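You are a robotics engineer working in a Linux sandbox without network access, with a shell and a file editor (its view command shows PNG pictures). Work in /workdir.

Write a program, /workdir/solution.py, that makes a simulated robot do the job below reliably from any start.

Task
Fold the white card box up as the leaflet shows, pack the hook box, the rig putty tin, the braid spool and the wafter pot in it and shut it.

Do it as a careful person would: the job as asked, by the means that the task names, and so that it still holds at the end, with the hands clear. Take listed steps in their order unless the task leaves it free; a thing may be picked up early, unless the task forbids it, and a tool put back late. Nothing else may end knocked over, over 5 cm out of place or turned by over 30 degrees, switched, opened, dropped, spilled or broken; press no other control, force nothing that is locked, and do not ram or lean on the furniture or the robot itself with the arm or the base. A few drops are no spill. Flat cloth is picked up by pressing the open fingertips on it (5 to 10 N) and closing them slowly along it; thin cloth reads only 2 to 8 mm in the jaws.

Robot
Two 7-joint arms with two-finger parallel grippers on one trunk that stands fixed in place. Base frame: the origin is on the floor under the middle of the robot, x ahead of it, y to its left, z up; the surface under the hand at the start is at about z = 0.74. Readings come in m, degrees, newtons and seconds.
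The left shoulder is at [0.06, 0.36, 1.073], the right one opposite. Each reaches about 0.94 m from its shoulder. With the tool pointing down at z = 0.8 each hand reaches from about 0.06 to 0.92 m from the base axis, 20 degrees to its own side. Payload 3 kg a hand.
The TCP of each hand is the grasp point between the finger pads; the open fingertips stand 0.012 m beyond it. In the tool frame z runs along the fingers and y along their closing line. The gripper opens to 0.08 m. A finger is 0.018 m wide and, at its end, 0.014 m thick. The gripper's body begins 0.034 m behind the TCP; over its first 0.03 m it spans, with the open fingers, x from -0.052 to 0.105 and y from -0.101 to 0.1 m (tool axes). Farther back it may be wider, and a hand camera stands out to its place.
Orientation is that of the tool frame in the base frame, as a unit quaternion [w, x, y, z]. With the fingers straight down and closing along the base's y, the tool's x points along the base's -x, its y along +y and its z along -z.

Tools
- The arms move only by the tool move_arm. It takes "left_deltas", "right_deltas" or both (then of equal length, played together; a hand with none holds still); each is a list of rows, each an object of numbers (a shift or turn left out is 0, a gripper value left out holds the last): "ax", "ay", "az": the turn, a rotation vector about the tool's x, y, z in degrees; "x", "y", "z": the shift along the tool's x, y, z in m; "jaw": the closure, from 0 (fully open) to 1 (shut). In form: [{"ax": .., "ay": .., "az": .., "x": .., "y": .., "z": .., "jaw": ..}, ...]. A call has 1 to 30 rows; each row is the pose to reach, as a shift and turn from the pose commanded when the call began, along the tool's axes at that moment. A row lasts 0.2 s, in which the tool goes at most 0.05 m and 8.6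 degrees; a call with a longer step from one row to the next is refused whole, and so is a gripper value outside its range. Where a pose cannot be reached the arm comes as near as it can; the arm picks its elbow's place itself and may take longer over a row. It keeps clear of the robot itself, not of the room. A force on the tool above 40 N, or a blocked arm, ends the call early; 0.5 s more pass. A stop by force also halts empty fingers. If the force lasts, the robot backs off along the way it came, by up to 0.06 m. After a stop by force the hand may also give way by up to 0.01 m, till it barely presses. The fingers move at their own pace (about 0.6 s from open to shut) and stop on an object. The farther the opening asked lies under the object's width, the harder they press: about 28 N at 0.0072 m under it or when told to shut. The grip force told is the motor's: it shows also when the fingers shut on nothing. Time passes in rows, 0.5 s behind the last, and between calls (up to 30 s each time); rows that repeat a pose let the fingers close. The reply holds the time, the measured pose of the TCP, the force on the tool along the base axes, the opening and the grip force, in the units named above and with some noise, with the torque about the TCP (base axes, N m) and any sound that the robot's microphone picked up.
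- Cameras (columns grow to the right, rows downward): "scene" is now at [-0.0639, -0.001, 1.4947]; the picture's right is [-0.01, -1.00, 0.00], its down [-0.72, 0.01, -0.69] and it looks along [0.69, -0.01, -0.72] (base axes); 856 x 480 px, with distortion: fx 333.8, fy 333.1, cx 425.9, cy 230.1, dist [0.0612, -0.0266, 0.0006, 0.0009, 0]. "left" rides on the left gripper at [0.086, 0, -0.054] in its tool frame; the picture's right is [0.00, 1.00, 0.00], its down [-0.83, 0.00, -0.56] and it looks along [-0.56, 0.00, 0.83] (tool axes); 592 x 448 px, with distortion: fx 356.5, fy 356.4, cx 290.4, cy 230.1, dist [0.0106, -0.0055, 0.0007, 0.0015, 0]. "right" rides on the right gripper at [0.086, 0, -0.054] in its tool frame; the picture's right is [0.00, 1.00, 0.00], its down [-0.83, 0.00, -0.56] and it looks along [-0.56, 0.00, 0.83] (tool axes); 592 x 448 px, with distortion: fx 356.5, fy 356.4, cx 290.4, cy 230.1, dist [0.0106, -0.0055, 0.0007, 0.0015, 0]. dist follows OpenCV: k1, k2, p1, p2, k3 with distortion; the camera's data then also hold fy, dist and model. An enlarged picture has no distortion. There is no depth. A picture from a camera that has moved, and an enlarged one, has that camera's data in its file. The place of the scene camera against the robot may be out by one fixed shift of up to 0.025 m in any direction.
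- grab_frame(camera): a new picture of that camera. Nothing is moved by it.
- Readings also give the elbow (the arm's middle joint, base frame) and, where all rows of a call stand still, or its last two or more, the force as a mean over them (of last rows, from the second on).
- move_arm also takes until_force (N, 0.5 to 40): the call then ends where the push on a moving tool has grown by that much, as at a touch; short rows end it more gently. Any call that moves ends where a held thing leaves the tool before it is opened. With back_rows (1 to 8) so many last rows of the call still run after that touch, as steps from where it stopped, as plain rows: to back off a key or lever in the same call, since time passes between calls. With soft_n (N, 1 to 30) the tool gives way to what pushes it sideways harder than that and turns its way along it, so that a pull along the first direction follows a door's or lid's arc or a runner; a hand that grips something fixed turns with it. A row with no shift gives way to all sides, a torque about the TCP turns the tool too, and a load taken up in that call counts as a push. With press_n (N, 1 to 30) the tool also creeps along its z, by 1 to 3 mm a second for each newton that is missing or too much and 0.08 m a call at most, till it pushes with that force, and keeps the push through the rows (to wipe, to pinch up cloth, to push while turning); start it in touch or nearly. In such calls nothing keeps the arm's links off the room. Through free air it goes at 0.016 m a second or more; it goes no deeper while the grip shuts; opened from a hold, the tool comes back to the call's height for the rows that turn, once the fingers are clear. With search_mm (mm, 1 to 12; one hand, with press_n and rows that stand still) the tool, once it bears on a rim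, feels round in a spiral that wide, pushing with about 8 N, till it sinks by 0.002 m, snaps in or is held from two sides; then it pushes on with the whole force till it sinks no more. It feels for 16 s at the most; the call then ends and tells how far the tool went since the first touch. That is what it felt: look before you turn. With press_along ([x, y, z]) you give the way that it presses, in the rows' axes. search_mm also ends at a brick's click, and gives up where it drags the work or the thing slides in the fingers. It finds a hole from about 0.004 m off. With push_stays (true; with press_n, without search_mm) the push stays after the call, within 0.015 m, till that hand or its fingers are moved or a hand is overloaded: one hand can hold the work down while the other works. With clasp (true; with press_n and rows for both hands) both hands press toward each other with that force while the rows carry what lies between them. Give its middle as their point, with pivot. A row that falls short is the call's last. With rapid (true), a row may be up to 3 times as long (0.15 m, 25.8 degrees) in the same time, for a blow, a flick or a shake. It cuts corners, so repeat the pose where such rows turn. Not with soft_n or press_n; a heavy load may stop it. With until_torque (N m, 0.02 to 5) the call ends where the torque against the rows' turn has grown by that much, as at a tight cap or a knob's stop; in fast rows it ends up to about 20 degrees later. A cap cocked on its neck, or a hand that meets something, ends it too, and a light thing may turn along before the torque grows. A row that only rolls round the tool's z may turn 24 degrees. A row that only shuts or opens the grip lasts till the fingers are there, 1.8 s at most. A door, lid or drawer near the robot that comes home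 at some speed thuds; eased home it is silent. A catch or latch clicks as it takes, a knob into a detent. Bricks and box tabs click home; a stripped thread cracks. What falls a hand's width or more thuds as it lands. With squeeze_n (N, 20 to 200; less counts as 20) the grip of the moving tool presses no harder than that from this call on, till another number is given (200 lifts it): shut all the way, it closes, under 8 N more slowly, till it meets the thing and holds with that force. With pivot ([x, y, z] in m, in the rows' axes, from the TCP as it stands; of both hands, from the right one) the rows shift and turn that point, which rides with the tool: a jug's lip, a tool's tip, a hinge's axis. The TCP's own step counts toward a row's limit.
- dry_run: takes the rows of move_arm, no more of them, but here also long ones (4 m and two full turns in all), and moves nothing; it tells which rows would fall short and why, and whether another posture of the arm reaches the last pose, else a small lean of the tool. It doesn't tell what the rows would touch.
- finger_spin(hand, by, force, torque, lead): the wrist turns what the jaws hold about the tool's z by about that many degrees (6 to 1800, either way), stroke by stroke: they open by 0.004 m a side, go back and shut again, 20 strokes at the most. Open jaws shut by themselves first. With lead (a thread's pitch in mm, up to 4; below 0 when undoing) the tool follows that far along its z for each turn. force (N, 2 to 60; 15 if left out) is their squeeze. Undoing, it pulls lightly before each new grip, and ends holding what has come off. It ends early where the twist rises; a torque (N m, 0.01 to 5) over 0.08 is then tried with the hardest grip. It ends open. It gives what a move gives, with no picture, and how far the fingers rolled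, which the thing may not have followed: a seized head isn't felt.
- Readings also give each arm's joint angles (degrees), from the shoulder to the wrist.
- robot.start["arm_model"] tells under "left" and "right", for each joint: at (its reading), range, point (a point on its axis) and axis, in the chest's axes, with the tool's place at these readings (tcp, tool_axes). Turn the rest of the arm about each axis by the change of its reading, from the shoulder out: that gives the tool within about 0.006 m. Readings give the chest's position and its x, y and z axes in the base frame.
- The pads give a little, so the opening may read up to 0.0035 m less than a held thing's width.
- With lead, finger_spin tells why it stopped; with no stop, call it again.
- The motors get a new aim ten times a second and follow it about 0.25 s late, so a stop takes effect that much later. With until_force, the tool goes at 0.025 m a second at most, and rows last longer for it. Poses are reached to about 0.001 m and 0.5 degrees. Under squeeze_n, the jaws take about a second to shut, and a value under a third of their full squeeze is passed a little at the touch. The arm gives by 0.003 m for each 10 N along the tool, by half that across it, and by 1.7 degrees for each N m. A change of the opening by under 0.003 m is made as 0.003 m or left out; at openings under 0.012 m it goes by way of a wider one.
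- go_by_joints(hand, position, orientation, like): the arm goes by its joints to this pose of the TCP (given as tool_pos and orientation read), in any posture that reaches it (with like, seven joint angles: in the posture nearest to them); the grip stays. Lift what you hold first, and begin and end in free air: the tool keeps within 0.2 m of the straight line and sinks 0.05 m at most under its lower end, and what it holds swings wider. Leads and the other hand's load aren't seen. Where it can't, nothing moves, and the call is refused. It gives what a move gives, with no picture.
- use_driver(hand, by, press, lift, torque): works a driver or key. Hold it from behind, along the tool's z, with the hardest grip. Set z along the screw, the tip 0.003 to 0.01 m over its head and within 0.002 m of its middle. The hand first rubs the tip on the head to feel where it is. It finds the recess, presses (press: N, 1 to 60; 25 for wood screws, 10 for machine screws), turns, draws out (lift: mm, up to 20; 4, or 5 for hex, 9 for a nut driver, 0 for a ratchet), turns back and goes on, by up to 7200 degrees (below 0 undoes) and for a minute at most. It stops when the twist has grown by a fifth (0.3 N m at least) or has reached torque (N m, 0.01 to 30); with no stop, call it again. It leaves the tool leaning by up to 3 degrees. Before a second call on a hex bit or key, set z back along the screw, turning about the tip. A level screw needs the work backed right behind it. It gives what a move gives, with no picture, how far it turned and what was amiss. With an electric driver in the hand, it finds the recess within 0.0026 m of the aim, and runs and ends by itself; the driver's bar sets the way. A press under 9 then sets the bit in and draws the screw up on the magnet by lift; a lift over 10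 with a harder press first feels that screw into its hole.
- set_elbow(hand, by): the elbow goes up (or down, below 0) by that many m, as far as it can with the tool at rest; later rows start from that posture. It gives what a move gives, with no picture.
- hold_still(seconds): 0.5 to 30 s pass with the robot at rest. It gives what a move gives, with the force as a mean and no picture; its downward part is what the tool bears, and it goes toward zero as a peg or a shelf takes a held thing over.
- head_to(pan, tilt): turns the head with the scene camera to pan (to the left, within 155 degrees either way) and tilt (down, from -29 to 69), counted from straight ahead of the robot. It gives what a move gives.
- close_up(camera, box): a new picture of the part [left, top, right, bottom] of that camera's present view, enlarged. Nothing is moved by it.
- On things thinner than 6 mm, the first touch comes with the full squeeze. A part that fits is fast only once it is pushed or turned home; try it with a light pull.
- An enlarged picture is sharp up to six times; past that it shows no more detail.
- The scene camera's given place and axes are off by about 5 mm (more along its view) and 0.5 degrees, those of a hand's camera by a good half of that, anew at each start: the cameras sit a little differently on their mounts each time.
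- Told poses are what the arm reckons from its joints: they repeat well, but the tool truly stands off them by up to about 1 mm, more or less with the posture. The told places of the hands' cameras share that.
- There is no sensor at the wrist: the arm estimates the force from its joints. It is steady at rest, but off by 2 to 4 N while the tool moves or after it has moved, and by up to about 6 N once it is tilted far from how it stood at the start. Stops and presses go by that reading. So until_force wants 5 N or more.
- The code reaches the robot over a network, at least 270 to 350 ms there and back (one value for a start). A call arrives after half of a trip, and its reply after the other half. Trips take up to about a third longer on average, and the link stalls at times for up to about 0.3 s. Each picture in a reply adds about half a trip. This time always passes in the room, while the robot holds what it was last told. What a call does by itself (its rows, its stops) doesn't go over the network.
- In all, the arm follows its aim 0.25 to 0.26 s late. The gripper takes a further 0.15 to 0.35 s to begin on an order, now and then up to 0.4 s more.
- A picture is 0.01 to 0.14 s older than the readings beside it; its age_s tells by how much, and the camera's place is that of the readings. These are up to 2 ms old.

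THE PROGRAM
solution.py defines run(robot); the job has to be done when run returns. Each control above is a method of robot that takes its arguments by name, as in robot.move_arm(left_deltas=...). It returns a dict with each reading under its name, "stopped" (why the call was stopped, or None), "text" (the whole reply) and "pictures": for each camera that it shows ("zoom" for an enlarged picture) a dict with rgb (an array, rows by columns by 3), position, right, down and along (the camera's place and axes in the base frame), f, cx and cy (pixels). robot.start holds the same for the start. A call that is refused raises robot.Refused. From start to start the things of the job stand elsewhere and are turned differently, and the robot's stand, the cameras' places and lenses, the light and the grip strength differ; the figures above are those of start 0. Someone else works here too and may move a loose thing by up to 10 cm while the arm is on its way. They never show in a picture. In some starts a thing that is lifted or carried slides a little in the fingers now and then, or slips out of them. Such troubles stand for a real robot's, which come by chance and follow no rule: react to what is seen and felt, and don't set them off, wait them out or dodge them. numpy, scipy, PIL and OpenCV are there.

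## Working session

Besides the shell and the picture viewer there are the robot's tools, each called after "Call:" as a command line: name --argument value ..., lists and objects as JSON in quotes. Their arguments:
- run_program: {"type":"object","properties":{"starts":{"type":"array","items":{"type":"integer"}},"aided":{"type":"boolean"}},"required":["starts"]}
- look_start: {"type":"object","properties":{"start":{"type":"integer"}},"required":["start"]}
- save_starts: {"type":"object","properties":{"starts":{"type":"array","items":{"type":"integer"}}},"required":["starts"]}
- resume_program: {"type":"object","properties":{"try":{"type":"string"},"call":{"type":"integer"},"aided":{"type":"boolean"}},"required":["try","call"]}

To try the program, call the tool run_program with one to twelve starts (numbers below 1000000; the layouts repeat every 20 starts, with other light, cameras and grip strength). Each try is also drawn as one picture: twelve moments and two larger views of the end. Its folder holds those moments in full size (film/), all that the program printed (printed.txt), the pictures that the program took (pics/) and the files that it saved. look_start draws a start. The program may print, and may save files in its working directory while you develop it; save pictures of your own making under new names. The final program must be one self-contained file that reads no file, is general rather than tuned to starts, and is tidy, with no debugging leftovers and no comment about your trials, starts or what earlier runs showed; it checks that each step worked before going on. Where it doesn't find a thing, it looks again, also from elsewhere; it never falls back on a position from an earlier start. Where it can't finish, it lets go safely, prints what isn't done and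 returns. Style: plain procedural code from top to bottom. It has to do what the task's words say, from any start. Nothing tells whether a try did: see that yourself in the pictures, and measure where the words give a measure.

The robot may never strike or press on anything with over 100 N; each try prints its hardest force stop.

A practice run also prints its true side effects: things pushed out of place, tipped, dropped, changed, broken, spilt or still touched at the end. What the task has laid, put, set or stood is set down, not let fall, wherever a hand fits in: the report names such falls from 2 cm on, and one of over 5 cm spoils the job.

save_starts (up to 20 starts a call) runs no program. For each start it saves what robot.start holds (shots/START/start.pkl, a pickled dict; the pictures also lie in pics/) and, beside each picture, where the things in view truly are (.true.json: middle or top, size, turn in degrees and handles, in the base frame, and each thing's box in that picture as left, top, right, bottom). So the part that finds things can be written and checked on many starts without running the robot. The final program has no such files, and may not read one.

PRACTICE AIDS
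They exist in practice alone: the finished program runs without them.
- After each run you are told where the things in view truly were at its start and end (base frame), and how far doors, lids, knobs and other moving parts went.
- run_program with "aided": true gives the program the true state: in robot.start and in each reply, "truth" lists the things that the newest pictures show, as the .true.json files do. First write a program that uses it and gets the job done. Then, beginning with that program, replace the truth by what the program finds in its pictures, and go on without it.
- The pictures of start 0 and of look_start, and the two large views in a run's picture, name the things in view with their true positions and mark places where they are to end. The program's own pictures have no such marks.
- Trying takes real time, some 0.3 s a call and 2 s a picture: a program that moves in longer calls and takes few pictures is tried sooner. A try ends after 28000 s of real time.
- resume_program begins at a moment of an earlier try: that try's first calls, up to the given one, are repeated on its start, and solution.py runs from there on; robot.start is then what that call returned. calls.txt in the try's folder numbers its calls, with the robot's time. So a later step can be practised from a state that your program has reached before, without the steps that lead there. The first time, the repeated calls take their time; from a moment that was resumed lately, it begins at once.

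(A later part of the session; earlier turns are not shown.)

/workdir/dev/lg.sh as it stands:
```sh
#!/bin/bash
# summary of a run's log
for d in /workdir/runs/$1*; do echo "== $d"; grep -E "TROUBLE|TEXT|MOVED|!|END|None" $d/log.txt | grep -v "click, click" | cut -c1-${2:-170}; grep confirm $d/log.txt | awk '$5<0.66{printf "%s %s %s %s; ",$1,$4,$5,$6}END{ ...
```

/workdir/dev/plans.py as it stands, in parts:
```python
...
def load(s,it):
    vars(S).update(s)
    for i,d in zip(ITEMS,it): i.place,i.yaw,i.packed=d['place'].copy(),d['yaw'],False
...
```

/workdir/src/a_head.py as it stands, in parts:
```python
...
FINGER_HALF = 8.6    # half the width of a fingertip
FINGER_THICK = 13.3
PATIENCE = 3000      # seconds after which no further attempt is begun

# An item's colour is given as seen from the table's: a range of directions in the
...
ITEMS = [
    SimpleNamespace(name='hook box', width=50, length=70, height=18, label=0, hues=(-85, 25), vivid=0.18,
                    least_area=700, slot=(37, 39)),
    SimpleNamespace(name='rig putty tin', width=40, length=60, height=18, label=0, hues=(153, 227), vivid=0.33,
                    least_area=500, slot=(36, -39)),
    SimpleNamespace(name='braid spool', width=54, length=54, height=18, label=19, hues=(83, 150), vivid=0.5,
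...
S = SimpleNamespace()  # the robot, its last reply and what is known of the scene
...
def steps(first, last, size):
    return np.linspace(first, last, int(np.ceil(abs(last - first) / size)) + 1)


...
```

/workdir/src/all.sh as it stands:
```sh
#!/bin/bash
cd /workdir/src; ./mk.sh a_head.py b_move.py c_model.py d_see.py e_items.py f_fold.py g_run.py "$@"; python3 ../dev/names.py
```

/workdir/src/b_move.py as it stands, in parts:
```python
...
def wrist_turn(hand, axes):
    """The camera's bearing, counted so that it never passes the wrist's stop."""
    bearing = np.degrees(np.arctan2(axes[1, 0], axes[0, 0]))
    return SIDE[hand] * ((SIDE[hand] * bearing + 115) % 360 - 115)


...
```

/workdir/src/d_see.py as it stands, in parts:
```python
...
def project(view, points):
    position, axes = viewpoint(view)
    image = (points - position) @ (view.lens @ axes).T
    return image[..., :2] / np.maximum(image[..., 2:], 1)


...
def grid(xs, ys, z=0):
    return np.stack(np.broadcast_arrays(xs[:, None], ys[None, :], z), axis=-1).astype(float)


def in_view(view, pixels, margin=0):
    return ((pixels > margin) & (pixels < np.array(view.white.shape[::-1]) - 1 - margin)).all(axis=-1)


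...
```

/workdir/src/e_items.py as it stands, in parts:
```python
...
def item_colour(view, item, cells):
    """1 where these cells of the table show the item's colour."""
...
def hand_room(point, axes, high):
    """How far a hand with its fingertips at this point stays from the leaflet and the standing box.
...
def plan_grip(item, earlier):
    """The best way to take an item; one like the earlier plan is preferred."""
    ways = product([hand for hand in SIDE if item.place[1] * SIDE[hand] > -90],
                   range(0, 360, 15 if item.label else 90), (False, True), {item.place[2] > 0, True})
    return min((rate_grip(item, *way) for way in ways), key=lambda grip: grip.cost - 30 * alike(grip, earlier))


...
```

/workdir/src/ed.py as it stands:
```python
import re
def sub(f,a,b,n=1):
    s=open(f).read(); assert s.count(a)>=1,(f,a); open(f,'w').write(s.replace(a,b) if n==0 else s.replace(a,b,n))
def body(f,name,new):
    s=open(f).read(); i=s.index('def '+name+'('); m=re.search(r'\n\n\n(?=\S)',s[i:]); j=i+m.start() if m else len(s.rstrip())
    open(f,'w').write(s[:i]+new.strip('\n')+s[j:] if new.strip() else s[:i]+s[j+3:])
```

Call:
run_program --starts '[148,149,150,151,152,154,155,157]' --aided false

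```text
start 148: the program ran to its end; ended at 972 s after 361 calls; force stops 1, the hardest at 51 N; side effects: none; picture: runs/097_start148/film.png
truly, at the start (base frame, m): white card box middle [0.594, 0.0, 0.741], turned -8.0 degrees; hook box middle [0.751, -0.383, 0.749], turned 79.0 degrees; white card box inside top [0.594, 0.001, 0.743], turned -8.0 degrees; rig putty tin middle [0.692, -0.268, 0.749], turned -52.0 degrees; braid spool middle [0.523, 0.506, 0.749], turned 17.0 degrees; wafter pot middle [0.636, 0.476, 0.753], turned 78.0 degrees; white card box left lid wing middle [0.514, 0.248, 0.741], turned to 0.0 degrees (shut 90.0, open 0.0); white card box left back ear middle [0.488, 0.133, 0.741], turned to 0.0 degrees (shut 90.0, open 0.0); white card box wall top middle [0.574, -0.147, 0.741], turned to -0.0 degrees (shut 90.0, open 0.0); white card box front wall middle [0.578, -0.118, 0.741], turned to -0.0 degrees (shut 90.0, open 0.0); white card box inner wall middle [0.57, -0.176, 0.741], turned to -0.0 degrees (shut 90.0, open 0.0); white card box right front ear middle [0.7, -0.134, 0.741], turned to -0.0 degrees (shut 90.0, open 0.0); white card box lid middle [0.625, 0.229, 0.741], turned to 0.0 degrees (shut 90.0, open 0.0); white card box left front ear middle [0.456, -0.1, 0.741], turned to -0.0 degrees (shut 90.0, open 0.0); white card box back wall middle [0.61, 0.117, 0.741], turned to -0.0 degrees (shut 90.0, open 0.0); white card box lid flap middle [0.64, 0.336, 0.741], turned to 0.0 degrees (shut 90.0, open 0.0)
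truly, at the end (base frame, m): white card box middle [0.544, -0.009, 0.741], turned 0.0 degrees; hook box middle [0.507, 0.031, 0.752], turned -180.0 degrees; white card box inside top [0.544, -0.007, 0.743], turned 0.0 degrees; rig putty tin middle [0.508, -0.046, 0.752], turned -1.0 degrees; braid spool middle [0.578, -0.047, 0.752], turned 1.0 degrees; wafter pot middle [0.58, 0.03, 0.756], turned 62.0 degrees; white card box wall top middle [0.544, -0.097, 0.795], turned to 82.1 degrees (shut 90.0, open 0.0); white card box front wall middle [0.544, -0.101, 0.768], turned to 89.5 degrees (shut 90.0, open 0.0); white card box left front ear middle [0.476, -0.097, 0.768], turned to 89.6 degrees (shut 90.0, open 0.0); white card box inner wall middle [0.544, -0.094, 0.769], turned to 97.1 degrees (shut 90.0, open 0.0); white card box lid flap middle [0.544, -0.089, 0.766], turned to 85.5 degrees (shut 90.0, open 0.0); white card box back wall middle [0.545, 0.084, 0.768], turned to 87.8 degrees (shut 90.0, open 0.0); white card box left back ear middle [0.478, 0.08, 0.768], turned to 89.7 degrees (shut 90.0, open 0.0); white card box right front ear middle [0.611, -0.098, 0.768], turned to 89.6 degrees (shut 90.0, open 0.0); white card box right back ear middle [0.612, 0.079, 0.768], turned to 89.5 degrees (shut 90.0, open 0.0); white card box lid middle [0.544, -0.002, 0.791], turned to 94.3 degrees (shut 90.0, open 0.0)
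truly, parts that move: white card box left lid wing turns from 90 (shut) to 0 (open) degrees: 0 at the start, 0 to 160.3 on the way, 94.8 at the end; white card box left back ear turns from 90 (shut) to 0 (open) degrees: 0 at the start, -42.2 to 146.5 on the way, 89.7 at the end; white card box wall top turns from 90 (shut) to 0 (open) degrees: -0 at the start, -0.1 to 82.4 on the way, 82.1 at the end; white card box front wall turns from 90 (shut) to 0 (open) degrees: -0 at the start, -0.6 to 91.3 on the way, 89.5 at the end; white card box inner wall turns from 90 (shut) to 0 (open) degrees: -0 at the start, -0 to 110.1 on the way, 97.1 at the end; white card box right front ear turns from 90 (shut) to 0 (open) degrees: -0 at the start, -27.9 to 146.6 on the way, 89.6 at the end; white card box lid turns from 90 (shut) to 0 (open) degrees: 0 at the start, -0.5 to 94.3 on the way, 94.3 at the end; white card box left front ear turns from 90 (shut) to 0 (open) degrees: -0 at the start, -42.3 to 146.4 on the way, 89.6 at the end
The box is folded, packed and shut.

start 149: the program ran to its end; ended at 994 s after 378 calls; force stops 0; side effects: none; picture: runs/097_start149/film.png
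truly, at the start (base frame, m): white card box middle [0.596, -0.036, 0.741], turned 151.0 degrees; hook box middle [0.716, -0.547, 0.749], turned 22.0 degrees; white card box inside top [0.595, -0.037, 0.743], turned 151.0 degrees; rig putty tin middle [0.512, -0.583, 0.749], turned 49.0 degrees; braid spool middle [0.791, 0.28, 0.749], turned -81.0 degrees; wafter pot middle [0.511, 0.22, 0.753], turned -55.0 degrees; white card box right front ear middle [0.546, 0.127, 0.741], turned to -0.0 degrees (shut 90.0, open 0.0); white card box right side middle [0.489, 0.025, 0.741], turned to 0.0 degrees (shut 90.0, open 0.0); white card box front wall middle [0.654, 0.068, 0.741], turned to -0.0 degrees (shut 90.0, open 0.0); white card box wall top middle [0.669, 0.094, 0.741], turned to -0.0 degrees (shut 90.0, open 0.0); white card box inner wall middle [0.683, 0.119, 0.741], turned to -0.0 degrees (shut 90.0, open 0.0); white card box lid flap middle [0.43, -0.332, 0.741], turned to 0.0 degrees (shut 90.0, open 0.0); white card box left lid wing middle [0.58, -0.296, 0.741], turned to 0.0 degrees (shut 90.0, open 0.0); white card box right back ear middle [0.432, -0.078, 0.741], turned to 0.0 degrees (shut 90.0, open 0.0); white card box lid middle [0.483, -0.237, 0.741], turned to -0.0 degrees (shut 90.0, open 0.0); white card box left front ear middle [0.761, 0.007, 0.741], turned to -0.0 degrees (shut 90.0, open 0.0)
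truly, at the end (base frame, m): white card box middle [0.535, 0.015, 0.741], turned -180.0 degrees; hook box middle [0.496, -0.026, 0.752], turned -1.0 degrees; rig putty tin middle [0.497, 0.051, 0.752], turned 1.0 degrees; braid spool middle [0.568, 0.052, 0.752], turned -97.0 degrees; wafter pot middle [0.57, -0.026, 0.756], turned -115.0 degrees; white card box wall top middle [0.534, 0.104, 0.795], turned to 82.3 degrees (shut 90.0, open 0.0); white card box front wall middle [0.534, 0.107, 0.768], turned to 89.5 degrees (shut 90.0, open 0.0); white card box inner wall middle [0.534, 0.1, 0.769], turned to 96.9 degrees (shut 90.0, open 0.0); white card box lid flap middle [0.534, 0.095, 0.766], turned to 85.4 degrees (shut 90.0, open 0.0); white card box back wall middle [0.535, -0.078, 0.768], turned to 87.8 degrees (shut 90.0, open 0.0); white card box right back ear middle [0.468, -0.073, 0.768], turned to 89.7 degrees (shut 90.0, open 0.0); white card box left back ear middle [0.602, -0.073, 0.768], turned to 89.5 degrees (shut 90.0, open 0.0); white card box lid middle [0.535, 0.008, 0.791], turned to 94.4 degrees (shut 90.0, open 0.0); white card box right side middle [0.438, 0.015, 0.768], turned to 89.6 degrees (shut 90.0, open 0.0); white card box right lid wing middle [0.444, 0.011, 0.77], turned to 94.0 degrees (shut 90.0, open 0.0); white card box left side middle [0.631, 0.015, 0.768], turned to 89.8 degrees (shut 90.0, open 0.0)
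truly, parts that move: white card box right front ear turns from 90 (shut) to 0 (open) degrees: -0 at the start, -45.3 to 145.2 on the way, 89.6 at the end; white card box right side turns from 90 (shut) to 0 (open) degrees: 0 at the start, 0 to 151.1 on the way, 89.6 at the end; white card box front wall turns from 90 (shut) to 0 (open) degrees: -0 at the start, -1.7 to 91.3 on the way, 89.5 at the end; white card box wall top turns from 90 (shut) to 0 (open) degrees: -0 at the start, -0.1 to 84 on the way, 82.3 at the end; white card box inner wall turns from 90 (shut) to 0 (open) degrees: -0 at the start, -0 to 109.3 on the way, 96.9 at the end; white card box lid flap turns from 90 (shut) to 0 (open) degrees: 0 at the start, 0 to 107.6 on the way, 85.4 at the end; white card box left lid wing turns from 90 (shut) to 0 (open) degrees: 0 at the start, 0 to 158.8 on the way, 93.9 at the end; white card box right back ear turns from 90 (shut) to 0 (open) degrees: 0 at the start, -45.3 to 146.7 on the way, 89.7 at the end
Backing off: stopped in row 8 (left hand): the held thing left the tool; the commanded pose is now the measured one
The box is folded, packed and shut.

start 150: the program ran to its end; ended at 971 s after 387 calls; force stops 0; side effects: none; picture: runs/097_start150/film.png
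truly, at the start (base frame, m): white card box middle [0.558, -0.105, 0.741], turned -177.0 degrees; hook box middle [0.434, -0.446, 0.749], turned -9.0 degrees; white card box inside top [0.558, -0.107, 0.743], turned -177.0 degrees; rig putty tin middle [0.701, -0.541, 0.749], turned -156.0 degrees; braid spool middle [0.478, 0.182, 0.749], turned -112.0 degrees; wafter pot middle [0.736, 0.302, 0.753], turned -78.0 degrees; white card box right lid wing middle [0.459, -0.346, 0.741], turned to 0.0 degrees (shut 90.0, open 0.0); white card box lid middle [0.571, -0.336, 0.741], turned to 0.0 degrees (shut 90.0, open 0.0); white card box right back ear middle [0.442, -0.23, 0.741], turned to 0.0 degrees (shut 90.0, open 0.0); white card box back wall middle [0.565, -0.223, 0.741], turned to -0.0 degrees (shut 90.0, open 0.0); white card box lid flap middle [0.577, -0.444, 0.741], turned to 0.0 degrees (shut 90.0, open 0.0); white card box left lid wing middle [0.684, -0.333, 0.741], turned to 0.0 degrees (shut 90.0, open 0.0); white card box right side middle [0.435, -0.112, 0.741], turned to 0.0 degrees (shut 90.0, open 0.0); white card box left back ear middle [0.687, -0.215, 0.741], turned to 0.0 degrees (shut 90.0, open 0.0); white card box inner wall middle [0.547, 0.072, 0.741], turned to 0.0 degrees (shut 90.0, open 0.0); white card box wall top middle [0.549, 0.043, 0.741], turned to -0.0 degrees (shut 90.0, open 0.0)
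truly, at the end (base frame, m): white card box middle [0.493, 0.015, 0.741], turned -179.0 degrees; hook box middle [0.459, -0.029, 0.752], turned 1.0 degrees; rig putty tin middle [0.458, 0.051, 0.752], turned -179.0 degrees; braid spool middle [0.53, 0.053, 0.752], turned -126.0 degrees; wafter pot middle [0.531, -0.024, 0.756], turned -93.0 degrees; white card box wall top middle [0.492, 0.103, 0.795], turned to 88.6 degrees (shut 90.0, open 0.0); white card box front wall middle [0.492, 0.106, 0.768], turned to 89.5 degrees (shut 90.0, open 0.0); white card box inner wall middle [0.492, 0.099, 0.769], turned to 90.6 degrees (shut 90.0, open 0.0); white card box lid flap middle [0.492, 0.095, 0.766], turned to 85.5 degrees (shut 90.0, open 0.0); white card box back wall middle [0.494, -0.078, 0.768], turned to 87.8 degrees (shut 90.0, open 0.0); white card box left back ear middle [0.561, -0.073, 0.768], turned to 89.5 degrees (shut 90.0, open 0.0); white card box right back ear middle [0.427, -0.075, 0.768], turned to 89.5 degrees (shut 90.0, open 0.0); white card box lid middle [0.493, 0.008, 0.791], turned to 94.3 degrees (shut 90.0, open 0.0); white card box left side middle [0.59, 0.016, 0.768], turned to 89.8 degrees (shut 90.0, open 0.0); white card box left lid wing middle [0.584, 0.011, 0.771], turned to 92.8 degrees (shut 90.0, open 0.0); white card box right side middle [0.397, 0.014, 0.768], turned to 89.7 degrees (shut 90.0, open 0.0)
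truly, parts that move: white card box right lid wing turns from 90 (shut) to 0 (open) degrees: 0 at the start, 0 to 162.7 on the way, 96 at the end; white card box lid turns from 90 (shut) to 0 (open) degrees: 0 at the start, -0.6 to 94.3 on the way, 94.3 at the end; white card box right back ear turns from 90 (shut) to 0 (open) degrees: 0 at the start, -52.4 to 145.9 on the way, 89.5 at the end; white card box back wall turns from 90 (shut) to 0 (open) degrees: -0 at the start, -0.4 to 90.5 on the way, 87.8 at the end; white card box lid flap turns from 90 (shut) to 0 (open) degrees: 0 at the start, 0 to 107.2 on the way, 85.5 at the end; white card box left lid wing turns from 90 (shut) to 0 (open) degrees: 0 at the start, 0 to 158 on the way, 92.8 at the end; white card box right side turns from 90 (shut) to 0 (open) degrees: 0 at the start, 0 to 153.1 on the way, 89.7 at the end; white card box left back ear turns from 90 (shut) to 0 (open) degrees: 0 at the start, -27.9 to 146.6 on the way, 89.5 at the end
The box is folded, packed and shut.

start 151: the program ran to its end; ended at 1007 s after 390 calls; force stops 0; side effects: none; picture: runs/097_start151/film.png
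truly, at the start (base frame, m): white card box middle [0.64, -0.091, 0.741], turned 177.0 degrees; hook box middle [0.59, -0.614, 0.749], turned -90.0 degrees; white card box inside top [0.64, -0.093, 0.743], turned 177.0 degrees; rig putty tin middle [0.781, -0.571, 0.749], turned 81.0 degrees; braid spool middle [0.811, 0.128, 0.749], turned -74.0 degrees; wafter pot middle [0.709, 0.212, 0.753], turned -2.0 degrees; white card box right front ear middle [0.523, 0.032, 0.741], turned to -0.0 degrees (shut 90.0, open 0.0); white card box inner wall middle [0.648, 0.086, 0.741], turned to -0.0 degrees (shut 90.0, open 0.0); white card box wall top middle [0.647, 0.057, 0.741], turned to -0.0 degrees (shut 90.0, open 0.0); white card box front wall middle [0.646, 0.027, 0.741], turned to -0.0 degrees (shut 90.0, open 0.0); white card box right side middle [0.517, -0.086, 0.741], turned to 0.0 degrees (shut 90.0, open 0.0); white card box right lid wing middle [0.517, -0.321, 0.741], turned to 0.0 degrees (shut 90.0, open 0.0); white card box right back ear middle [0.512, -0.203, 0.741], turned to 0.0 degrees (shut 90.0, open 0.0); white card box left front ear middle [0.768, 0.02, 0.741], turned to -0.0 degrees (shut 90.0, open 0.0); white card box lid middle [0.63, -0.323, 0.741], turned to 0.0 degrees (shut 90.0, open 0.0); white card box lid flap middle [0.625, -0.431, 0.741], turned to 0.0 degrees (shut 90.0, open 0.0)
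truly, at the end (base frame, m): white card box middle [0.542, 0.006, 0.741], turned -180.0 degrees; hook box middle [0.506, -0.036, 0.752], turned 0.0 degrees; rig putty tin middle [0.506, 0.043, 0.752], turned -179.0 degrees; braid spool middle [0.578, 0.044, 0.752], turned -88.0 degrees; wafter pot middle [0.58, -0.033, 0.756], turned -17.0 degrees; white card box wall top middle [0.542, 0.094, 0.795], turned to 80.3 degrees (shut 90.0, open 0.0); white card box front wall middle [0.542, 0.098, 0.768], turned to 89.5 degrees (shut 90.0, open 0.0); white card box inner wall middle [0.542, 0.091, 0.77], turned to 98.8 degrees (shut 90.0, open 0.0); white card box back wall middle [0.543, -0.087, 0.768], turned to 87.7 degrees (shut 90.0, open 0.0); white card box right back ear middle [0.475, -0.083, 0.768], turned to 89.7 degrees (shut 90.0, open 0.0); white card box lid flap middle [0.542, 0.086, 0.767], turned to 85.9 degrees (shut 90.0, open 0.0); white card box left back ear middle [0.61, -0.082, 0.768], turned to 89.5 degrees (shut 90.0, open 0.0); white card box lid middle [0.542, -0.001, 0.792], turned to 93.9 degrees (shut 90.0, open 0.0); white card box right side middle [0.446, 0.005, 0.768], turned to 89.6 degrees (shut 90.0, open 0.0); white card box right lid wing middle [0.452, 0.001, 0.771], turned to 94.1 degrees (shut 90.0, open 0.0)
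truly, parts that move: white card box right front ear turns from 90 (shut) to 0 (open) degrees: -0 at the start, -40.7 to 145.5 on the way, 89.6 at the end; white card box inner wall turns from 90 (shut) to 0 (open) degrees: -0 at the start, -0 to 116.8 on the way, 98.8 at the end; white card box wall top turns from 90 (shut) to 0 (open) degrees: -0 at the start, -0.1 to 80.4 on the way, 80.3 at the end; white card box front wall turns from 90 (shut) to 0 (open) degrees: -0 at the start, -0.2 to 91.1 on the way, 89.5 at the end; white card box right side turns from 90 (shut) to 0 (open) degrees: 0 at the start, 0 to 150 on the way, 89.6 at the end; white card box right lid wing turns from 90 (shut) to 0 (open) degrees: 0 at the start, 0 to 160.3 on the way, 94.1 at the end; white card box right back ear turns from 90 (shut) to 0 (open) degrees: 0 at the start, -40.7 to 146.2 on the way, 89.7 at the end; white card box left front ear turns from 90 (shut) to 0 (open) degrees: -0 at the start, -27.9 to 146.4 on the way, 89.6 at the end
Backing off: the left hand fell short of its aim
The box is folded, packed and shut.

start 152: the program ran to its end; ended at 1097 s after 427 calls; force stops 1, the hardest at 40 N; side effects: none; picture: runs/097_start152/film.png
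truly, at the start (base frame, m): white card box middle [0.58, -0.074, 0.741], turned 20.0 degrees; hook box middle [0.708, -0.48, 0.749], turned 38.0 degrees; white card box inside top [0.58, -0.072, 0.743], turned 20.0 degrees; rig putty tin middle [0.682, -0.371, 0.749], turned -154.0 degrees; braid spool middle [0.609, 0.371, 0.749], turned 72.0 degrees; wafter pot middle [0.678, 0.254, 0.753], turned -179.0 degrees; white card box left front ear middle [0.506, -0.227, 0.741], turned to -0.0 degrees (shut 90.0, open 0.0); white card box inner wall middle [0.642, -0.241, 0.741], turned to -0.0 degrees (shut 90.0, open 0.0); white card box wall top middle [0.632, -0.213, 0.741], turned to -0.0 degrees (shut 90.0, open 0.0); white card box front wall middle [0.622, -0.185, 0.741], turned to -0.0 degrees (shut 90.0, open 0.0); white card box right lid wing middle [0.605, 0.185, 0.741], turned to 0.0 degrees (shut 90.0, open 0.0); white card box left side middle [0.465, -0.117, 0.741], turned to 0.0 degrees (shut 90.0, open 0.0); white card box right back ear middle [0.655, 0.079, 0.741], turned to 0.0 degrees (shut 90.0, open 0.0); white card box lid middle [0.5, 0.143, 0.741], turned to 0.0 degrees (shut 90.0, open 0.0); white card box back wall middle [0.539, 0.037, 0.741], turned to -0.0 degrees (shut 90.0, open 0.0); white card box right side middle [0.696, -0.031, 0.741], turned to 0.0 degrees (shut 90.0, open 0.0)
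truly, at the end (base frame, m): white card box middle [0.49, -0.008, 0.741], turned 0.0 degrees; hook box middle [0.452, 0.028, 0.752], turned -1.0 degrees; white card box inside top [0.49, -0.007, 0.743], turned 0.0 degrees; rig putty tin middle [0.453, -0.047, 0.752], turned 180.0 degrees; braid spool middle [0.524, -0.045, 0.752], turned 57.0 degrees; wafter pot middle [0.525, 0.03, 0.756], turned 123.0 degrees; white card box wall top middle [0.49, -0.097, 0.795], turned to 88.8 degrees (shut 90.0, open 0.0); white card box front wall middle [0.49, -0.1, 0.768], turned to 89.5 degrees (shut 90.0, open 0.0); white card box inner wall middle [0.49, -0.093, 0.769], turned to 90.4 degrees (shut 90.0, open 0.0); white card box right front ear middle [0.557, -0.097, 0.768], turned to 89.6 degrees (shut 90.0, open 0.0); white card box lid flap middle [0.49, -0.089, 0.766], turned to 85.6 degrees (shut 90.0, open 0.0); white card box left front ear middle [0.422, -0.097, 0.768], turned to 89.6 degrees (shut 90.0, open 0.0); white card box back wall middle [0.49, 0.084, 0.768], turned to 87.8 degrees (shut 90.0, open 0.0); white card box right back ear middle [0.557, 0.08, 0.768], turned to 89.5 degrees (shut 90.0, open 0.0); white card box left back ear middle [0.423, 0.08, 0.768], turned to 89.5 degrees (shut 90.0, open 0.0); white card box lid middle [0.49, -0.001, 0.791], turned to 94.2 degrees (shut 90.0, open 0.0)
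truly, parts that move: white card box left front ear turns from 90 (shut) to 0 (open) degrees: -0 at the start, -46.6 to 146.4 on the way, 89.6 at the end; white card box inner wall turns from 90 (shut) to 0 (open) degrees: -0 at the start, -1.5 to 109.1 on the way, 90.4 at the end; white card box wall top turns from 90 (shut) to 0 (open) degrees: -0 at the start, -0.1 to 93.5 on the way, 88.8 at the end; white card box front wall turns from 90 (shut) to 0 (open) degrees: -0 at the start, -0 to 91.1 on the way, 89.5 at the end; white card box right lid wing turns from 90 (shut) to 0 (open) degrees: 0 at the start, 0 to 159.6 on the way, 94.4 at the end; white card box left side turns from 90 (shut) to 0 (open) degrees: 0 at the start, 0 to 151.5 on the way, 89.6 at the end; white card box right back ear turns from 90 (shut) to 0 (open) degrees: 0 at the start, -38 to 146.1 on the way, 89.5 at the end; white card box lid turns from 90 (shut) to 0 (open) degrees: 0 at the start, -0.5 to 94.2 on the way, 94.2 at the end
Backing off: stopped in row 6 (right hand): the force on the tool passed its limit at 40 N (the readings are from after the stop); the commanded pose is now the measured one
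The box is folded, packed and shut.

start 154: the program ran to its end; ended at 975 s after 377 calls; force stops 0; side effects: none; picture: runs/097_start154/film.png
truly, at the start (base frame, m): white card box middle [0.675, 0.026, 0.741], turned -166.0 degrees; hook box middle [0.733, -0.436, 0.749], turned -46.0 degrees; white card box inside top [0.675, 0.024, 0.743], turned -166.0 degrees; rig putty tin middle [0.613, -0.476, 0.749], turned 104.0 degrees; braid spool middle [0.757, 0.359, 0.749], turned 12.0 degrees; wafter pot middle [0.572, 0.282, 0.753], turned 105.0 degrees; white card box right lid wing middle [0.621, -0.229, 0.741], turned to 0.0 degrees (shut 90.0, open 0.0); white card box inner wall middle [0.633, 0.198, 0.741], turned to -0.0 degrees (shut 90.0, open 0.0); white card box wall top middle [0.64, 0.17, 0.741], turned to -0.0 degrees (shut 90.0, open 0.0); white card box front wall middle [0.647, 0.141, 0.741], turned to -0.0 degrees (shut 90.0, open 0.0); white card box right front ear middle [0.528, 0.111, 0.741], turned to -0.0 degrees (shut 90.0, open 0.0); white card box right back ear middle [0.584, -0.118, 0.741], turned to 0.0 degrees (shut 90.0, open 0.0); white card box left front ear middle [0.766, 0.169, 0.741], turned to -0.0 degrees (shut 90.0, open 0.0); white card box right side middle [0.555, -0.003, 0.741], turned to 0.0 degrees (shut 90.0, open 0.0); white card box lid middle [0.73, -0.199, 0.741], turned to 0.0 degrees (shut 90.0, open 0.0); white card box lid flap middle [0.756, -0.304, 0.741], turned to 0.0 degrees (shut 90.0, open 0.0)
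truly, at the end (base frame, m): white card box middle [0.541, 0.013, 0.741], turned 180.0 degrees; hook box middle [0.503, -0.03, 0.752], turned 0.0 degrees; rig putty tin middle [0.504, 0.05, 0.752], turned -180.0 degrees; braid spool middle [0.575, 0.05, 0.752], turned -3.0 degrees; wafter pot middle [0.577, -0.026, 0.756], turned 90.0 degrees; white card box wall top middle [0.541, 0.102, 0.795], turned to 81.2 degrees (shut 90.0, open 0.0); white card box front wall middle [0.541, 0.105, 0.768], turned to 89.5 degrees (shut 90.0, open 0.0); white card box inner wall middle [0.541, 0.098, 0.769], turned to 97.9 degrees (shut 90.0, open 0.0); white card box lid flap middle [0.541, 0.094, 0.766], turned to 85.4 degrees (shut 90.0, open 0.0); white card box back wall middle [0.541, -0.079, 0.768], turned to 87.8 degrees (shut 90.0, open 0.0); white card box right back ear middle [0.474, -0.075, 0.768], turned to 89.7 degrees (shut 90.0, open 0.0); white card box left back ear middle [0.608, -0.075, 0.768], turned to 89.5 degrees (shut 90.0, open 0.0); white card box lid middle [0.541, 0.006, 0.791], turned to 94.4 degrees (shut 90.0, open 0.0); white card box right side middle [0.444, 0.013, 0.768], turned to 89.7 degrees (shut 90.0, open 0.0); white card box right lid wing middle [0.45, 0.009, 0.77], turned to 94.0 degrees (shut 90.0, open 0.0); white card box left side middle [0.638, 0.013, 0.768], turned to 89.8 degrees (shut 90.0, open 0.0)
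truly, parts that move: white card box right lid wing turns from 90 (shut) to 0 (open) degrees: 0 at the start, 0 to 160 on the way, 94 at the end; white card box inner wall turns from 90 (shut) to 0 (open) degrees: -0 at the start, -0 to 108.9 on the way, 97.9 at the end; white card box wall top turns from 90 (shut) to 0 (open) degrees: -0 at the start, -0.1 to 81.7 on the way, 81.2 at the end; white card box front wall turns from 90 (shut) to 0 (open) degrees: -0 at the start, -1.1 to 91.2 on the way, 89.5 at the end; white card box right front ear turns from 90 (shut) to 0 (open) degrees: -0 at the start, -44.5 to 146.2 on the way, 89.6 at the end; white card box right back ear turns from 90 (shut) to 0 (open) degrees: 0 at the start, -44.4 to 146.7 on the way, 89.7 at the end; white card box left front ear turns from 90 (shut) to 0 (open) degrees: -0 at the start, -27.9 to 146.4 on the way, 89.6 at the end; white card box right side turns from 90 (shut) to 0 (open) degrees: 0 at the start, 0 to 150.9 on the way, 89.7 at the end
The box is folded, packed and shut.

start 155: the program ran to its end; ended at 1014 s after 399 calls; force stops 0; side effects: none; picture: runs/097_start155/film.png
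truly, at the start (base frame, m): white card box middle [0.666, 0.019, 0.741], turned 156.0 degrees; hook box middle [0.76, -0.453, 0.749], turned 46.0 degrees; white card box inside top [0.665, 0.017, 0.743], turned 156.0 degrees; rig putty tin middle [0.537, -0.412, 0.749], turned -135.0 degrees; braid spool middle [0.7, 0.292, 0.749], turned 28.0 degrees; wafter pot middle [0.869, 0.335, 0.753], turned 56.0 degrees; white card box right front ear middle [0.601, 0.176, 0.741], turned to -0.0 degrees (shut 90.0, open 0.0); white card box wall top middle [0.726, 0.154, 0.741], turned to -0.0 degrees (shut 90.0, open 0.0); white card box front wall middle [0.714, 0.127, 0.741], turned to -0.0 degrees (shut 90.0, open 0.0); white card box inner wall middle [0.737, 0.181, 0.741], turned to -0.0 degrees (shut 90.0, open 0.0); white card box right side middle [0.553, 0.068, 0.741], turned to 0.0 degrees (shut 90.0, open 0.0); white card box right lid wing middle [0.468, -0.151, 0.741], turned to 0.0 degrees (shut 90.0, open 0.0); white card box lid middle [0.573, -0.193, 0.741], turned to 0.0 degrees (shut 90.0, open 0.0); white card box lid flap middle [0.529, -0.292, 0.741], turned to 0.0 degrees (shut 90.0, open 0.0); white card box left front ear middle [0.826, 0.077, 0.741], turned to -0.0 degrees (shut 90.0, open 0.0); white card box right back ear middle [0.506, -0.04, 0.741], turned to 0.0 degrees (shut 90.0, open 0.0)
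truly, at the end (base frame, m): white card box middle [0.542, 0.006, 0.741], turned -180.0 degrees; hook box middle [0.506, -0.027, 0.752], turned 0.0 degrees; rig putty tin middle [0.506, 0.043, 0.752], turned -180.0 degrees; braid spool middle [0.578, 0.044, 0.752], turned 13.0 degrees; wafter pot middle [0.579, -0.033, 0.756], turned 42.0 degrees; white card box wall top middle [0.542, 0.095, 0.795], turned to 81.1 degrees (shut 90.0, open 0.0); white card box front wall middle [0.542, 0.098, 0.768], turned to 89.5 degrees (shut 90.0, open 0.0); white card box inner wall middle [0.542, 0.091, 0.769], turned to 98.0 degrees (shut 90.0, open 0.0); white card box back wall middle [0.543, -0.086, 0.768], turned to 87.7 degrees (shut 90.0, open 0.0); white card box lid flap middle [0.542, 0.086, 0.767], turned to 85.9 degrees (shut 90.0, open 0.0); white card box right back ear middle [0.475, -0.082, 0.768], turned to 89.7 degrees (shut 90.0, open 0.0); white card box left back ear middle [0.61, -0.082, 0.768], turned to 89.5 degrees (shut 90.0, open 0.0); white card box lid middle [0.542, -0.001, 0.792], turned to 93.9 degrees (shut 90.0, open 0.0); white card box right side middle [0.445, 0.006, 0.768], turned to 89.6 degrees (shut 90.0, open 0.0); white card box right lid wing middle [0.452, 0.002, 0.771], turned to 93.9 degrees (shut 90.0, open 0.0)
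truly, parts that move: white card box right front ear turns from 90 (shut) to 0 (open) degrees: -0 at the start, -44.4 to 146.4 on the way, 89.6 at the end; white card box wall top turns from 90 (shut) to 0 (open) degrees: -0 at the start, -0.1 to 81.2 on the way, 81.1 at the end; white card box front wall turns from 90 (shut) to 0 (open) degrees: -0 at the start, -1.1 to 91.5 on the way, 89.5 at the end; white card box inner wall turns from 90 (shut) to 0 (open) degrees: -0 at the start, -0 to 114.7 on the way, 98 at the end; white card box right side turns from 90 (shut) to 0 (open) degrees: 0 at the start, 0 to 150.9 on the way, 89.6 at the end; white card box right lid wing turns from 90 (shut) to 0 (open) degrees: 0 at the start, 0 to 160.1 on the way, 93.9 at the end; white card box lid turns from 90 (shut) to 0 (open) degrees: 0 at the start, -0.5 to 93.9 on the way, 93.9 at the end; white card box lid flap turns from 90 (shut) to 0 (open) degrees: 0 at the start, 0 to 106.6 on the way, 85.9 at the end
The box is folded, packed and shut.

start 157: the program ran to its end; ended at 1054 s after 397 calls; force stops 1, the hardest at 40 N; side effects: none; picture: runs/097_start157/film.png
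truly, at the start (base frame, m): white card box middle [0.642, 0.086, 0.741], turned 161.0 degrees; hook box middle [0.466, -0.32, 0.749], turned 60.0 degrees; white card box inside top [0.641, 0.084, 0.743], turned 161.0 degrees; rig putty tin middle [0.751, -0.331, 0.749], turned 68.0 degrees; braid spool middle [0.709, 0.403, 0.749], turned -24.0 degrees; wafter pot middle [0.515, 0.373, 0.753], turned 59.0 degrees; white card box right front ear middle [0.565, 0.238, 0.741], turned to -0.0 degrees (shut 90.0, open 0.0); white card box inner wall middle [0.701, 0.253, 0.741], turned to -0.0 degrees (shut 90.0, open 0.0); white card box wall top middle [0.691, 0.226, 0.741], turned to -0.0 degrees (shut 90.0, open 0.0); white card box left lid wing middle [0.67, -0.173, 0.741], turned to 0.0 degrees (shut 90.0, open 0.0); white card box lid flap middle [0.529, -0.234, 0.741], turned to 0.0 degrees (shut 90.0, open 0.0); white card box front wall middle [0.681, 0.198, 0.741], turned to -0.0 degrees (shut 90.0, open 0.0); white card box lid middle [0.565, -0.132, 0.741], turned to 0.0 degrees (shut 90.0, open 0.0); white card box right side middle [0.525, 0.127, 0.741], turned to 0.0 degrees (shut 90.0, open 0.0); white card box left back ear middle [0.718, -0.066, 0.741], turned to 0.0 degrees (shut 90.0, open 0.0); white card box back wall middle [0.602, -0.026, 0.741], turned to -0.0 degrees (shut 90.0, open 0.0)
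truly, at the end (base frame, m): white card box middle [0.492, 0.014, 0.741], turned -179.0 degrees; hook box middle [0.456, -0.029, 0.752], turned -1.0 degrees; rig putty tin middle [0.456, 0.049, 0.752], turned 1.0 degrees; braid spool middle [0.527, 0.052, 0.752], turned -38.0 degrees; wafter pot middle [0.529, -0.026, 0.756], turned 45.0 degrees; white card box wall top middle [0.492, 0.102, 0.795], turned to 84.4 degrees (shut 90.0, open 0.0); white card box front wall middle [0.491, 0.106, 0.768], turned to 89.5 degrees (shut 90.0, open 0.0); white card box inner wall middle [0.492, 0.098, 0.769], turned to 94.8 degrees (shut 90.0, open 0.0); white card box lid flap middle [0.492, 0.094, 0.766], turned to 85.4 degrees (shut 90.0, open 0.0); white card box back wall middle [0.493, -0.079, 0.768], turned to 87.8 degrees (shut 90.0, open 0.0); white card box left back ear middle [0.561, -0.074, 0.768], turned to 89.5 degrees (shut 90.0, open 0.0); white card box right back ear middle [0.426, -0.075, 0.768], turned to 89.6 degrees (shut 90.0, open 0.0); white card box lid middle [0.492, 0.007, 0.791], turned to 94.4 degrees (shut 90.0, open 0.0); white card box left side middle [0.589, 0.015, 0.768], turned to 89.7 degrees (shut 90.0, open 0.0); white card box left lid wing middle [0.583, 0.01, 0.77], turned to 93.3 degrees (shut 90.0, open 0.0); white card box right side middle [0.396, 0.013, 0.768], turned to 89.6 degrees (shut 90.0, open 0.0)
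truly, parts that move: white card box right front ear turns from 90 (shut) to 0 (open) degrees: -0 at the start, -45.1 to 146 on the way, 89.6 at the end; white card box inner wall turns from 90 (shut) to 0 (open) degrees: -0 at the start, -1.5 to 112.8 on the way, 94.8 at the end; white card box wall top turns from 90 (shut) to 0 (open) degrees: -0 at the start, -0.1 to 84.5 on the way, 84.4 at the end; white card box left lid wing turns from 90 (shut) to 0 (open) degrees: 0 at the start, 0 to 158.4 on the way, 93.3 at the end; white card box lid flap turns from 90 (shut) to 0 (open) degrees: 0 at the start, 0 to 108.2 on the way, 85.4 at the end; white card box front wall turns from 90 (shut) to 0 (open) degrees: -0 at the start, -1.2 to 91.3 on the way, 89.5 at the end; white card box lid turns from 90 (shut) to 0 (open) degrees: 0 at the start, -0.5 to 94.4 on the way, 94.4 at the end; white card box right side turns from 90 (shut) to 0 (open) degrees: 0 at the start, 0 to 151.1 on the way, 89.6 at the end
The box is folded, packed and shut.
```

```bash
cd /workdir; dev/lg.sh 097 150 | grep -vE "END|slide .* err None|^$"; grep -B8 -A6 "TROUBLE" runs/097_start151/log.txt | cut -c1-170; echo; grep -B5 -A14 "TROUBLE" runs/097_start152/log.txt | cut -c1-150
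```

```text
== /workdir/runs/097_start148
[168] TEXT stopped in row 7 (right hand): the force on the tool passed its limit at 51 N (the readings are from after the
[308] 77 0.57 put_in; 
== /workdir/runs/097_start149
[329] TEXT stopped in row 8 (left hand): the held thing left the tool; the commanded pose is now the measured one
[329] TROUBLE stopped in row 8 (left hand): the held thing left the tool; the commanded pose i
[46] 566 0.65 drag; [292] 78 0.61 put_in; 
== /workdir/runs/097_start150
[62] 552 0.65 drag; [317] 77 0.46 put_in; 
== /workdir/runs/097_start151
[38] TEXT left hand out of reach, approached as far as the arm can: row 11 (row 11: the arm is stretched; short by 0.007
[38] TROUBLE the left hand fell short of its aim
[283] item put_in right hook box None err 
[302] 73 0.63 put_in; [356] 106 0.61 put_in; 
[329] 0.89; [347] 0.89; [365] 0.88; 
== /workdir/runs/097_start152
[156] TEXT stopped in row 6 (right hand): the force on the tool passed its limit at 40 N (the readings are from after the
[156] TROUBLE stopped in row 6 (right hand): the force on the tool passed its limit at 40 N (t
[374] 76 0.57 put_in; 
== /workdir/runs/097_start154
[60] 545 0.65 drag; 
== /workdir/runs/097_start155
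[64] 561 0.60 drag; [311] 77 0.60 put_in; [365] 107 0.56 put_in; 
== /workdir/runs/097_start157
[197] TEXT stopped in row 6 (left hand): the force on the tool passed its limit at 40 N (the readings are from after the 
[327] 78 0.65 put_in; 
[28]   set_gap<set_down F [-108. -330.    7.] F[-1. -1.  2.] o59  
[29]   set_down<put_aside F [-107. -330.   77.] F[-1.  0. -3.] o59  
[30] item set_down left wafter pot (array([762., 235.,   0.]), 0) err 
[32] LOOK t=62 [641.5 -90.3 -92.3] err  sup 0.96 
[35] item stays_put left braid spool (array([811., 129.,   0.]), 0) err 
[36]   pick_up<clear_way F [-160. -227.   26.] F[-1. -1.  1.] o80  
[37] item stays_put left braid spool (array([874.,  86.,   0.]), 0) err 
[38] TEXT left hand out of reach, approached as far as the arm can: row 11 (row 11: the arm is stretched; short by 0.007
[38] TROUBLE the left hand fell short of its aim
[41] LOOK t=82 [641.4 -90.3 -92.3] err  sup 0.97 
[44] confirm left 548 0.70 drag
[45]   drag<bring F [   0. -150.   12.] F[-1.  0.  0.] o30 L [  0. 240.  11.] F[ 1.  0. -2.] o30  
[46]   drag<bring F [  -0. -150.    5.] F[ 1. -0. 11.] o30 L [ -0. 240.   4.] F[3. 2. 6.] o30  
[48]   glide<drag F [  -2. -148.    5.] F[-6.  3. 10.] o29 L [ -3. 242.   4.] F[-4.  6.  9.] o30  
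[49]   drag<bring F [  -0. -150.   19.] F[-2.  1. -1.] o30 L [ -0. 240.  19.] F[-1. -1. -3.] o30  

[151]   hold_down<raise_front L [-1. 26. 15.] F[ 1. -0.  2.] o80  
[152]   hold_down<raise_front L [-0. 26.  6.] F[-3. -2. 20.] o80  
[155]   raise_front F [   0. -229.    1.] F[ 1. -0.  2.] o13 L [ 0. 26.  6.] F[-2. -2. 20.] o80  
[156] TEXT stopped in row 6 (right hand): the force on the tool passed its limit at 40 N (the readings are from after the
[156]   raise_front F [  -0. -224.    1.] F[-2.  1. -1.] o13 L [ 0. 27.  6.] F[0. 1. 3.] o80  
[156] TROUBLE stopped in row 6 (right hand): the force on the tool passed its limit at 40 N (t
[157]   set_gap<back_off F [  -0. -224.    0.] F[-2.  1. -1.] o13 L [ 0. 27.  6.] F[1. 1. 2.] o80  
[158]   back_off<back_off F [  -0. -224.    1.] F[-2.  1. -1.] o13 L [ 0. 38. 44.] F[1. 0. 1.] o80  
[159]   set_gap<back_off F [  -0. -224.    0.] F[-2.  1. -1.] o23 L [ 0. 37. 44.] F[1. 0. 1.] o80  
[160]   back_off<back_off F [  -0. -225.   41.] F[-1. -0. -0.] o23 L [ 0. 37. 44.] F[2. 0. 1.] o80  
[162] LOOK t=408 [464.1  -0.7  91.1] err  sup 0.98 s+=84 fe+=85 be+=87 s-=86 fe-=85 be-=86
[165] confirm left 300 0.86 hold_down
[166]   hold_down<raise_front L [ 0. 27. 15.] F[ 1. -0.  1.] o80  
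[167]   hold_down<raise_front L [ 0. 27.  6.] F[-4. -3. 22.] o80  
[170]   raise_front F [   0. -229.    1.] F[-2.  1.  4.] o14 L [ 0. 27.  6.] F[-3. -3. 22.] o80  
[171]   raise_front F [   1. -223.    1.] F[-0. -2.  3.] o14 L [ 0. 27.  6.] F[-3. -2. 23.] o80  
[172]   raise_front F [   0. -222.    1.] F[ 0. -5.  3.] o13 L [ 0. 27.  6.] F[-3. -3. 22.] o80  
[173]   raise_front F [   0. -221.    1.] F[ 0. -8.  3.] o13 L [ 0. 27.  6.] F[-3. -2. 23.] o80  
[174]   raise_front F [   0. -221.    1.] F[  1. -10.   3.] o13 L [ 0. 28.  6.] F[-3. -1. 23.] o80  
[175]   raise_front F [   0. -220.    1.] F[  1. -13.   4.] o12 L [ 1. 27.  5.] F[-3. -1. 23.] o80  
```

```bash
cd /workdir; grep -E "braid|slide_out" runs/097_start151/log.txt | cut -c1-140 | head -20; python3 - <<'E'
exec(open('/workdir/dev/plans.py').read().split("if __name__")[0])
st=pickle.load(open('/workdir/runs/097_start151/states.pkl','rb'))
for c in (36,38):
    s,it=pickle.loads(st[c]); load(s,it); print(S.aim['left'][0],S.aim['left'][1].round(2).tolist())
item=ITEMS[2]; g=plan_grip(item,None); print(item.place,g.easy,g.cost,np.degrees(np.arcsin(-g.axes[2,0])),wrist_turn(g.hand,g.axes),hand_room(item.place,g.axes,g.high)); print(S.leaflet.round().tolist())
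E
```

```text
[17] item survey scene braid spool (array([812., 131.,   0.]), 0) err 
[35] item stays_put left braid spool (array([811., 129.,   0.]), 0) err 
[37] item stays_put left braid spool (array([874.,  86.,   0.]), 0) err 
[314] item stays_put left braid spool (array([874.,  85.,   0.]), 0) err 
[316] item stays_put left braid spool (array([874.,  85.,   0.]), 0) err 
[325] item set_down left braid spool (array([762., 132.,   0.]), 0) err 
[332] item stays_put left braid spool (array([762., 132.,   0.]), 0) err 
[334] item stays_put left braid spool (array([762., 132.,   0.]), 0) err 
[338] item put_in left braid spool (array([578.1,  38. ,  65. ]), 0) err 
[343] item set_down left braid spool (array([578.1,  37. ,   3. ]), 0) err 
[343] item set_down left braid spool (array([578.1,  37. ,   3. ]), 0) err 
[811. 130.  38.] [[-0.26, 0.97, 0.02], [0.96, 0.26, -0.09], [-0.09, -0.0, -1.0]]
[829. 115. 159.] [[0.4, 0.92, 0.0], [0.92, -0.4, -0.03], [-0.02, 0.01, -1.0]]
[874.  86.   0.] True 75.27430256057374 -22.637151280286865 0.0 38.61716256448588
[[853.0, -429.0], [856.0, -402.0], [898.0, -99.0], [904.0, -57.0], [907.0, -45.0], [910.0, -42.0], [934.0, -42.0], [1084.0, -51.0], [1138.0, -57.0], [1150.0, -60.0], [1150.0, -579.0], [1147.0, -579.0], [1078.0, -552.0], [1033.0, -534.0], [892.0, -477.0], [871.0, -468.0], [853.0, -459.0]]
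```

```bash
cd /workdir/src; cp -r /workdir/src /tmp/src_v14; cat /tmp/droptest.py; python3 - <<'E'
from ed import *
f='e_items.py'
sub('a_head.py',"FINGER_THICK = 13.3\n","FINGER_THICK = 13.3\nHAND_CAMERA = np.array([86, 0, -54])\n")
body(f,'locate','''def colour_patch(view, item, height):
    """The area and the middle of the largest patch of an item's colour, if it is at this height."""
    cells = grid(steps(S.edge - 20, 1000, 2), steps(*S.ends, 2), height)
    colour = item_colour(view, item, cells) * in_view(view, project(view, cells))
    amount = cv2.boxFilter(colour, -1, (31, 31), normalize=False, borderType=cv2.BORDER_CONSTANT) * 4
    return amount.max(), cells.reshape(-1, 3)[cv2.GaussianBlur(amount, (0, 0), 3).argmax()]


def locate(view, item, floors):
    """The place and yaw of an item that lies flat with its foot at one of these heights, or None."""
    area, (x, y, _) = colour_patch(view, item, floors[0] + item.height)
    for method in ([match_label] * bool(item.label) + [match_colour]) * bool(area >= item.least_area):
        matches = [match for floor in floors for match in method(view, item, np.array([x, y, floor]))]
        if matches:
            return max(matches, key=lambda match: match[0] - 0.005 * match[1][2])[1:]
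    return None
''')
E
```

```text
def truth(item):
    t=NOW.get(item.name); return t and (in_box(np.array(t['centre'])*1000-TABLE).round(0), t.get('yaw'), t.get('size'))
def drop_test(item,spots):
    for u,v in spots:
        item.packed=False; slots=[i.slot for i in ITEMS]
        try:
            grip=pick_up(item); hand=grip.hand
            travel({hand: at((u,v,72), pointing(V*SIDE[hand]*S.lid_side))},72); set_gap(hand,80); wait(1); go(hand,[shifted(hand,40*Z)])
        except Trouble as t: log('=== test failed to pick'); back_off(t); park(); return
        park(); look(); log('=== dropped',item.name,(u,v),truth(item),'believed',in_box(item.place).round(0))
        fallen_in=1
        for k in range(5):
            try: bring(work_place(0,120)); put_in(item)
            except Trouble as t: back_off(t)
            park(); look(); fallen_in+=item.place[2]>0
            if fallen_in>2 and not item.packed: leave_in(item); log('=== left in')
            if item.packed: break
        log('=== result',k,item.packed,[truth(i) and truth(i)[0] for i in ITEMS])
        for i,s in zip(ITEMS,slots): i.slot=s
```

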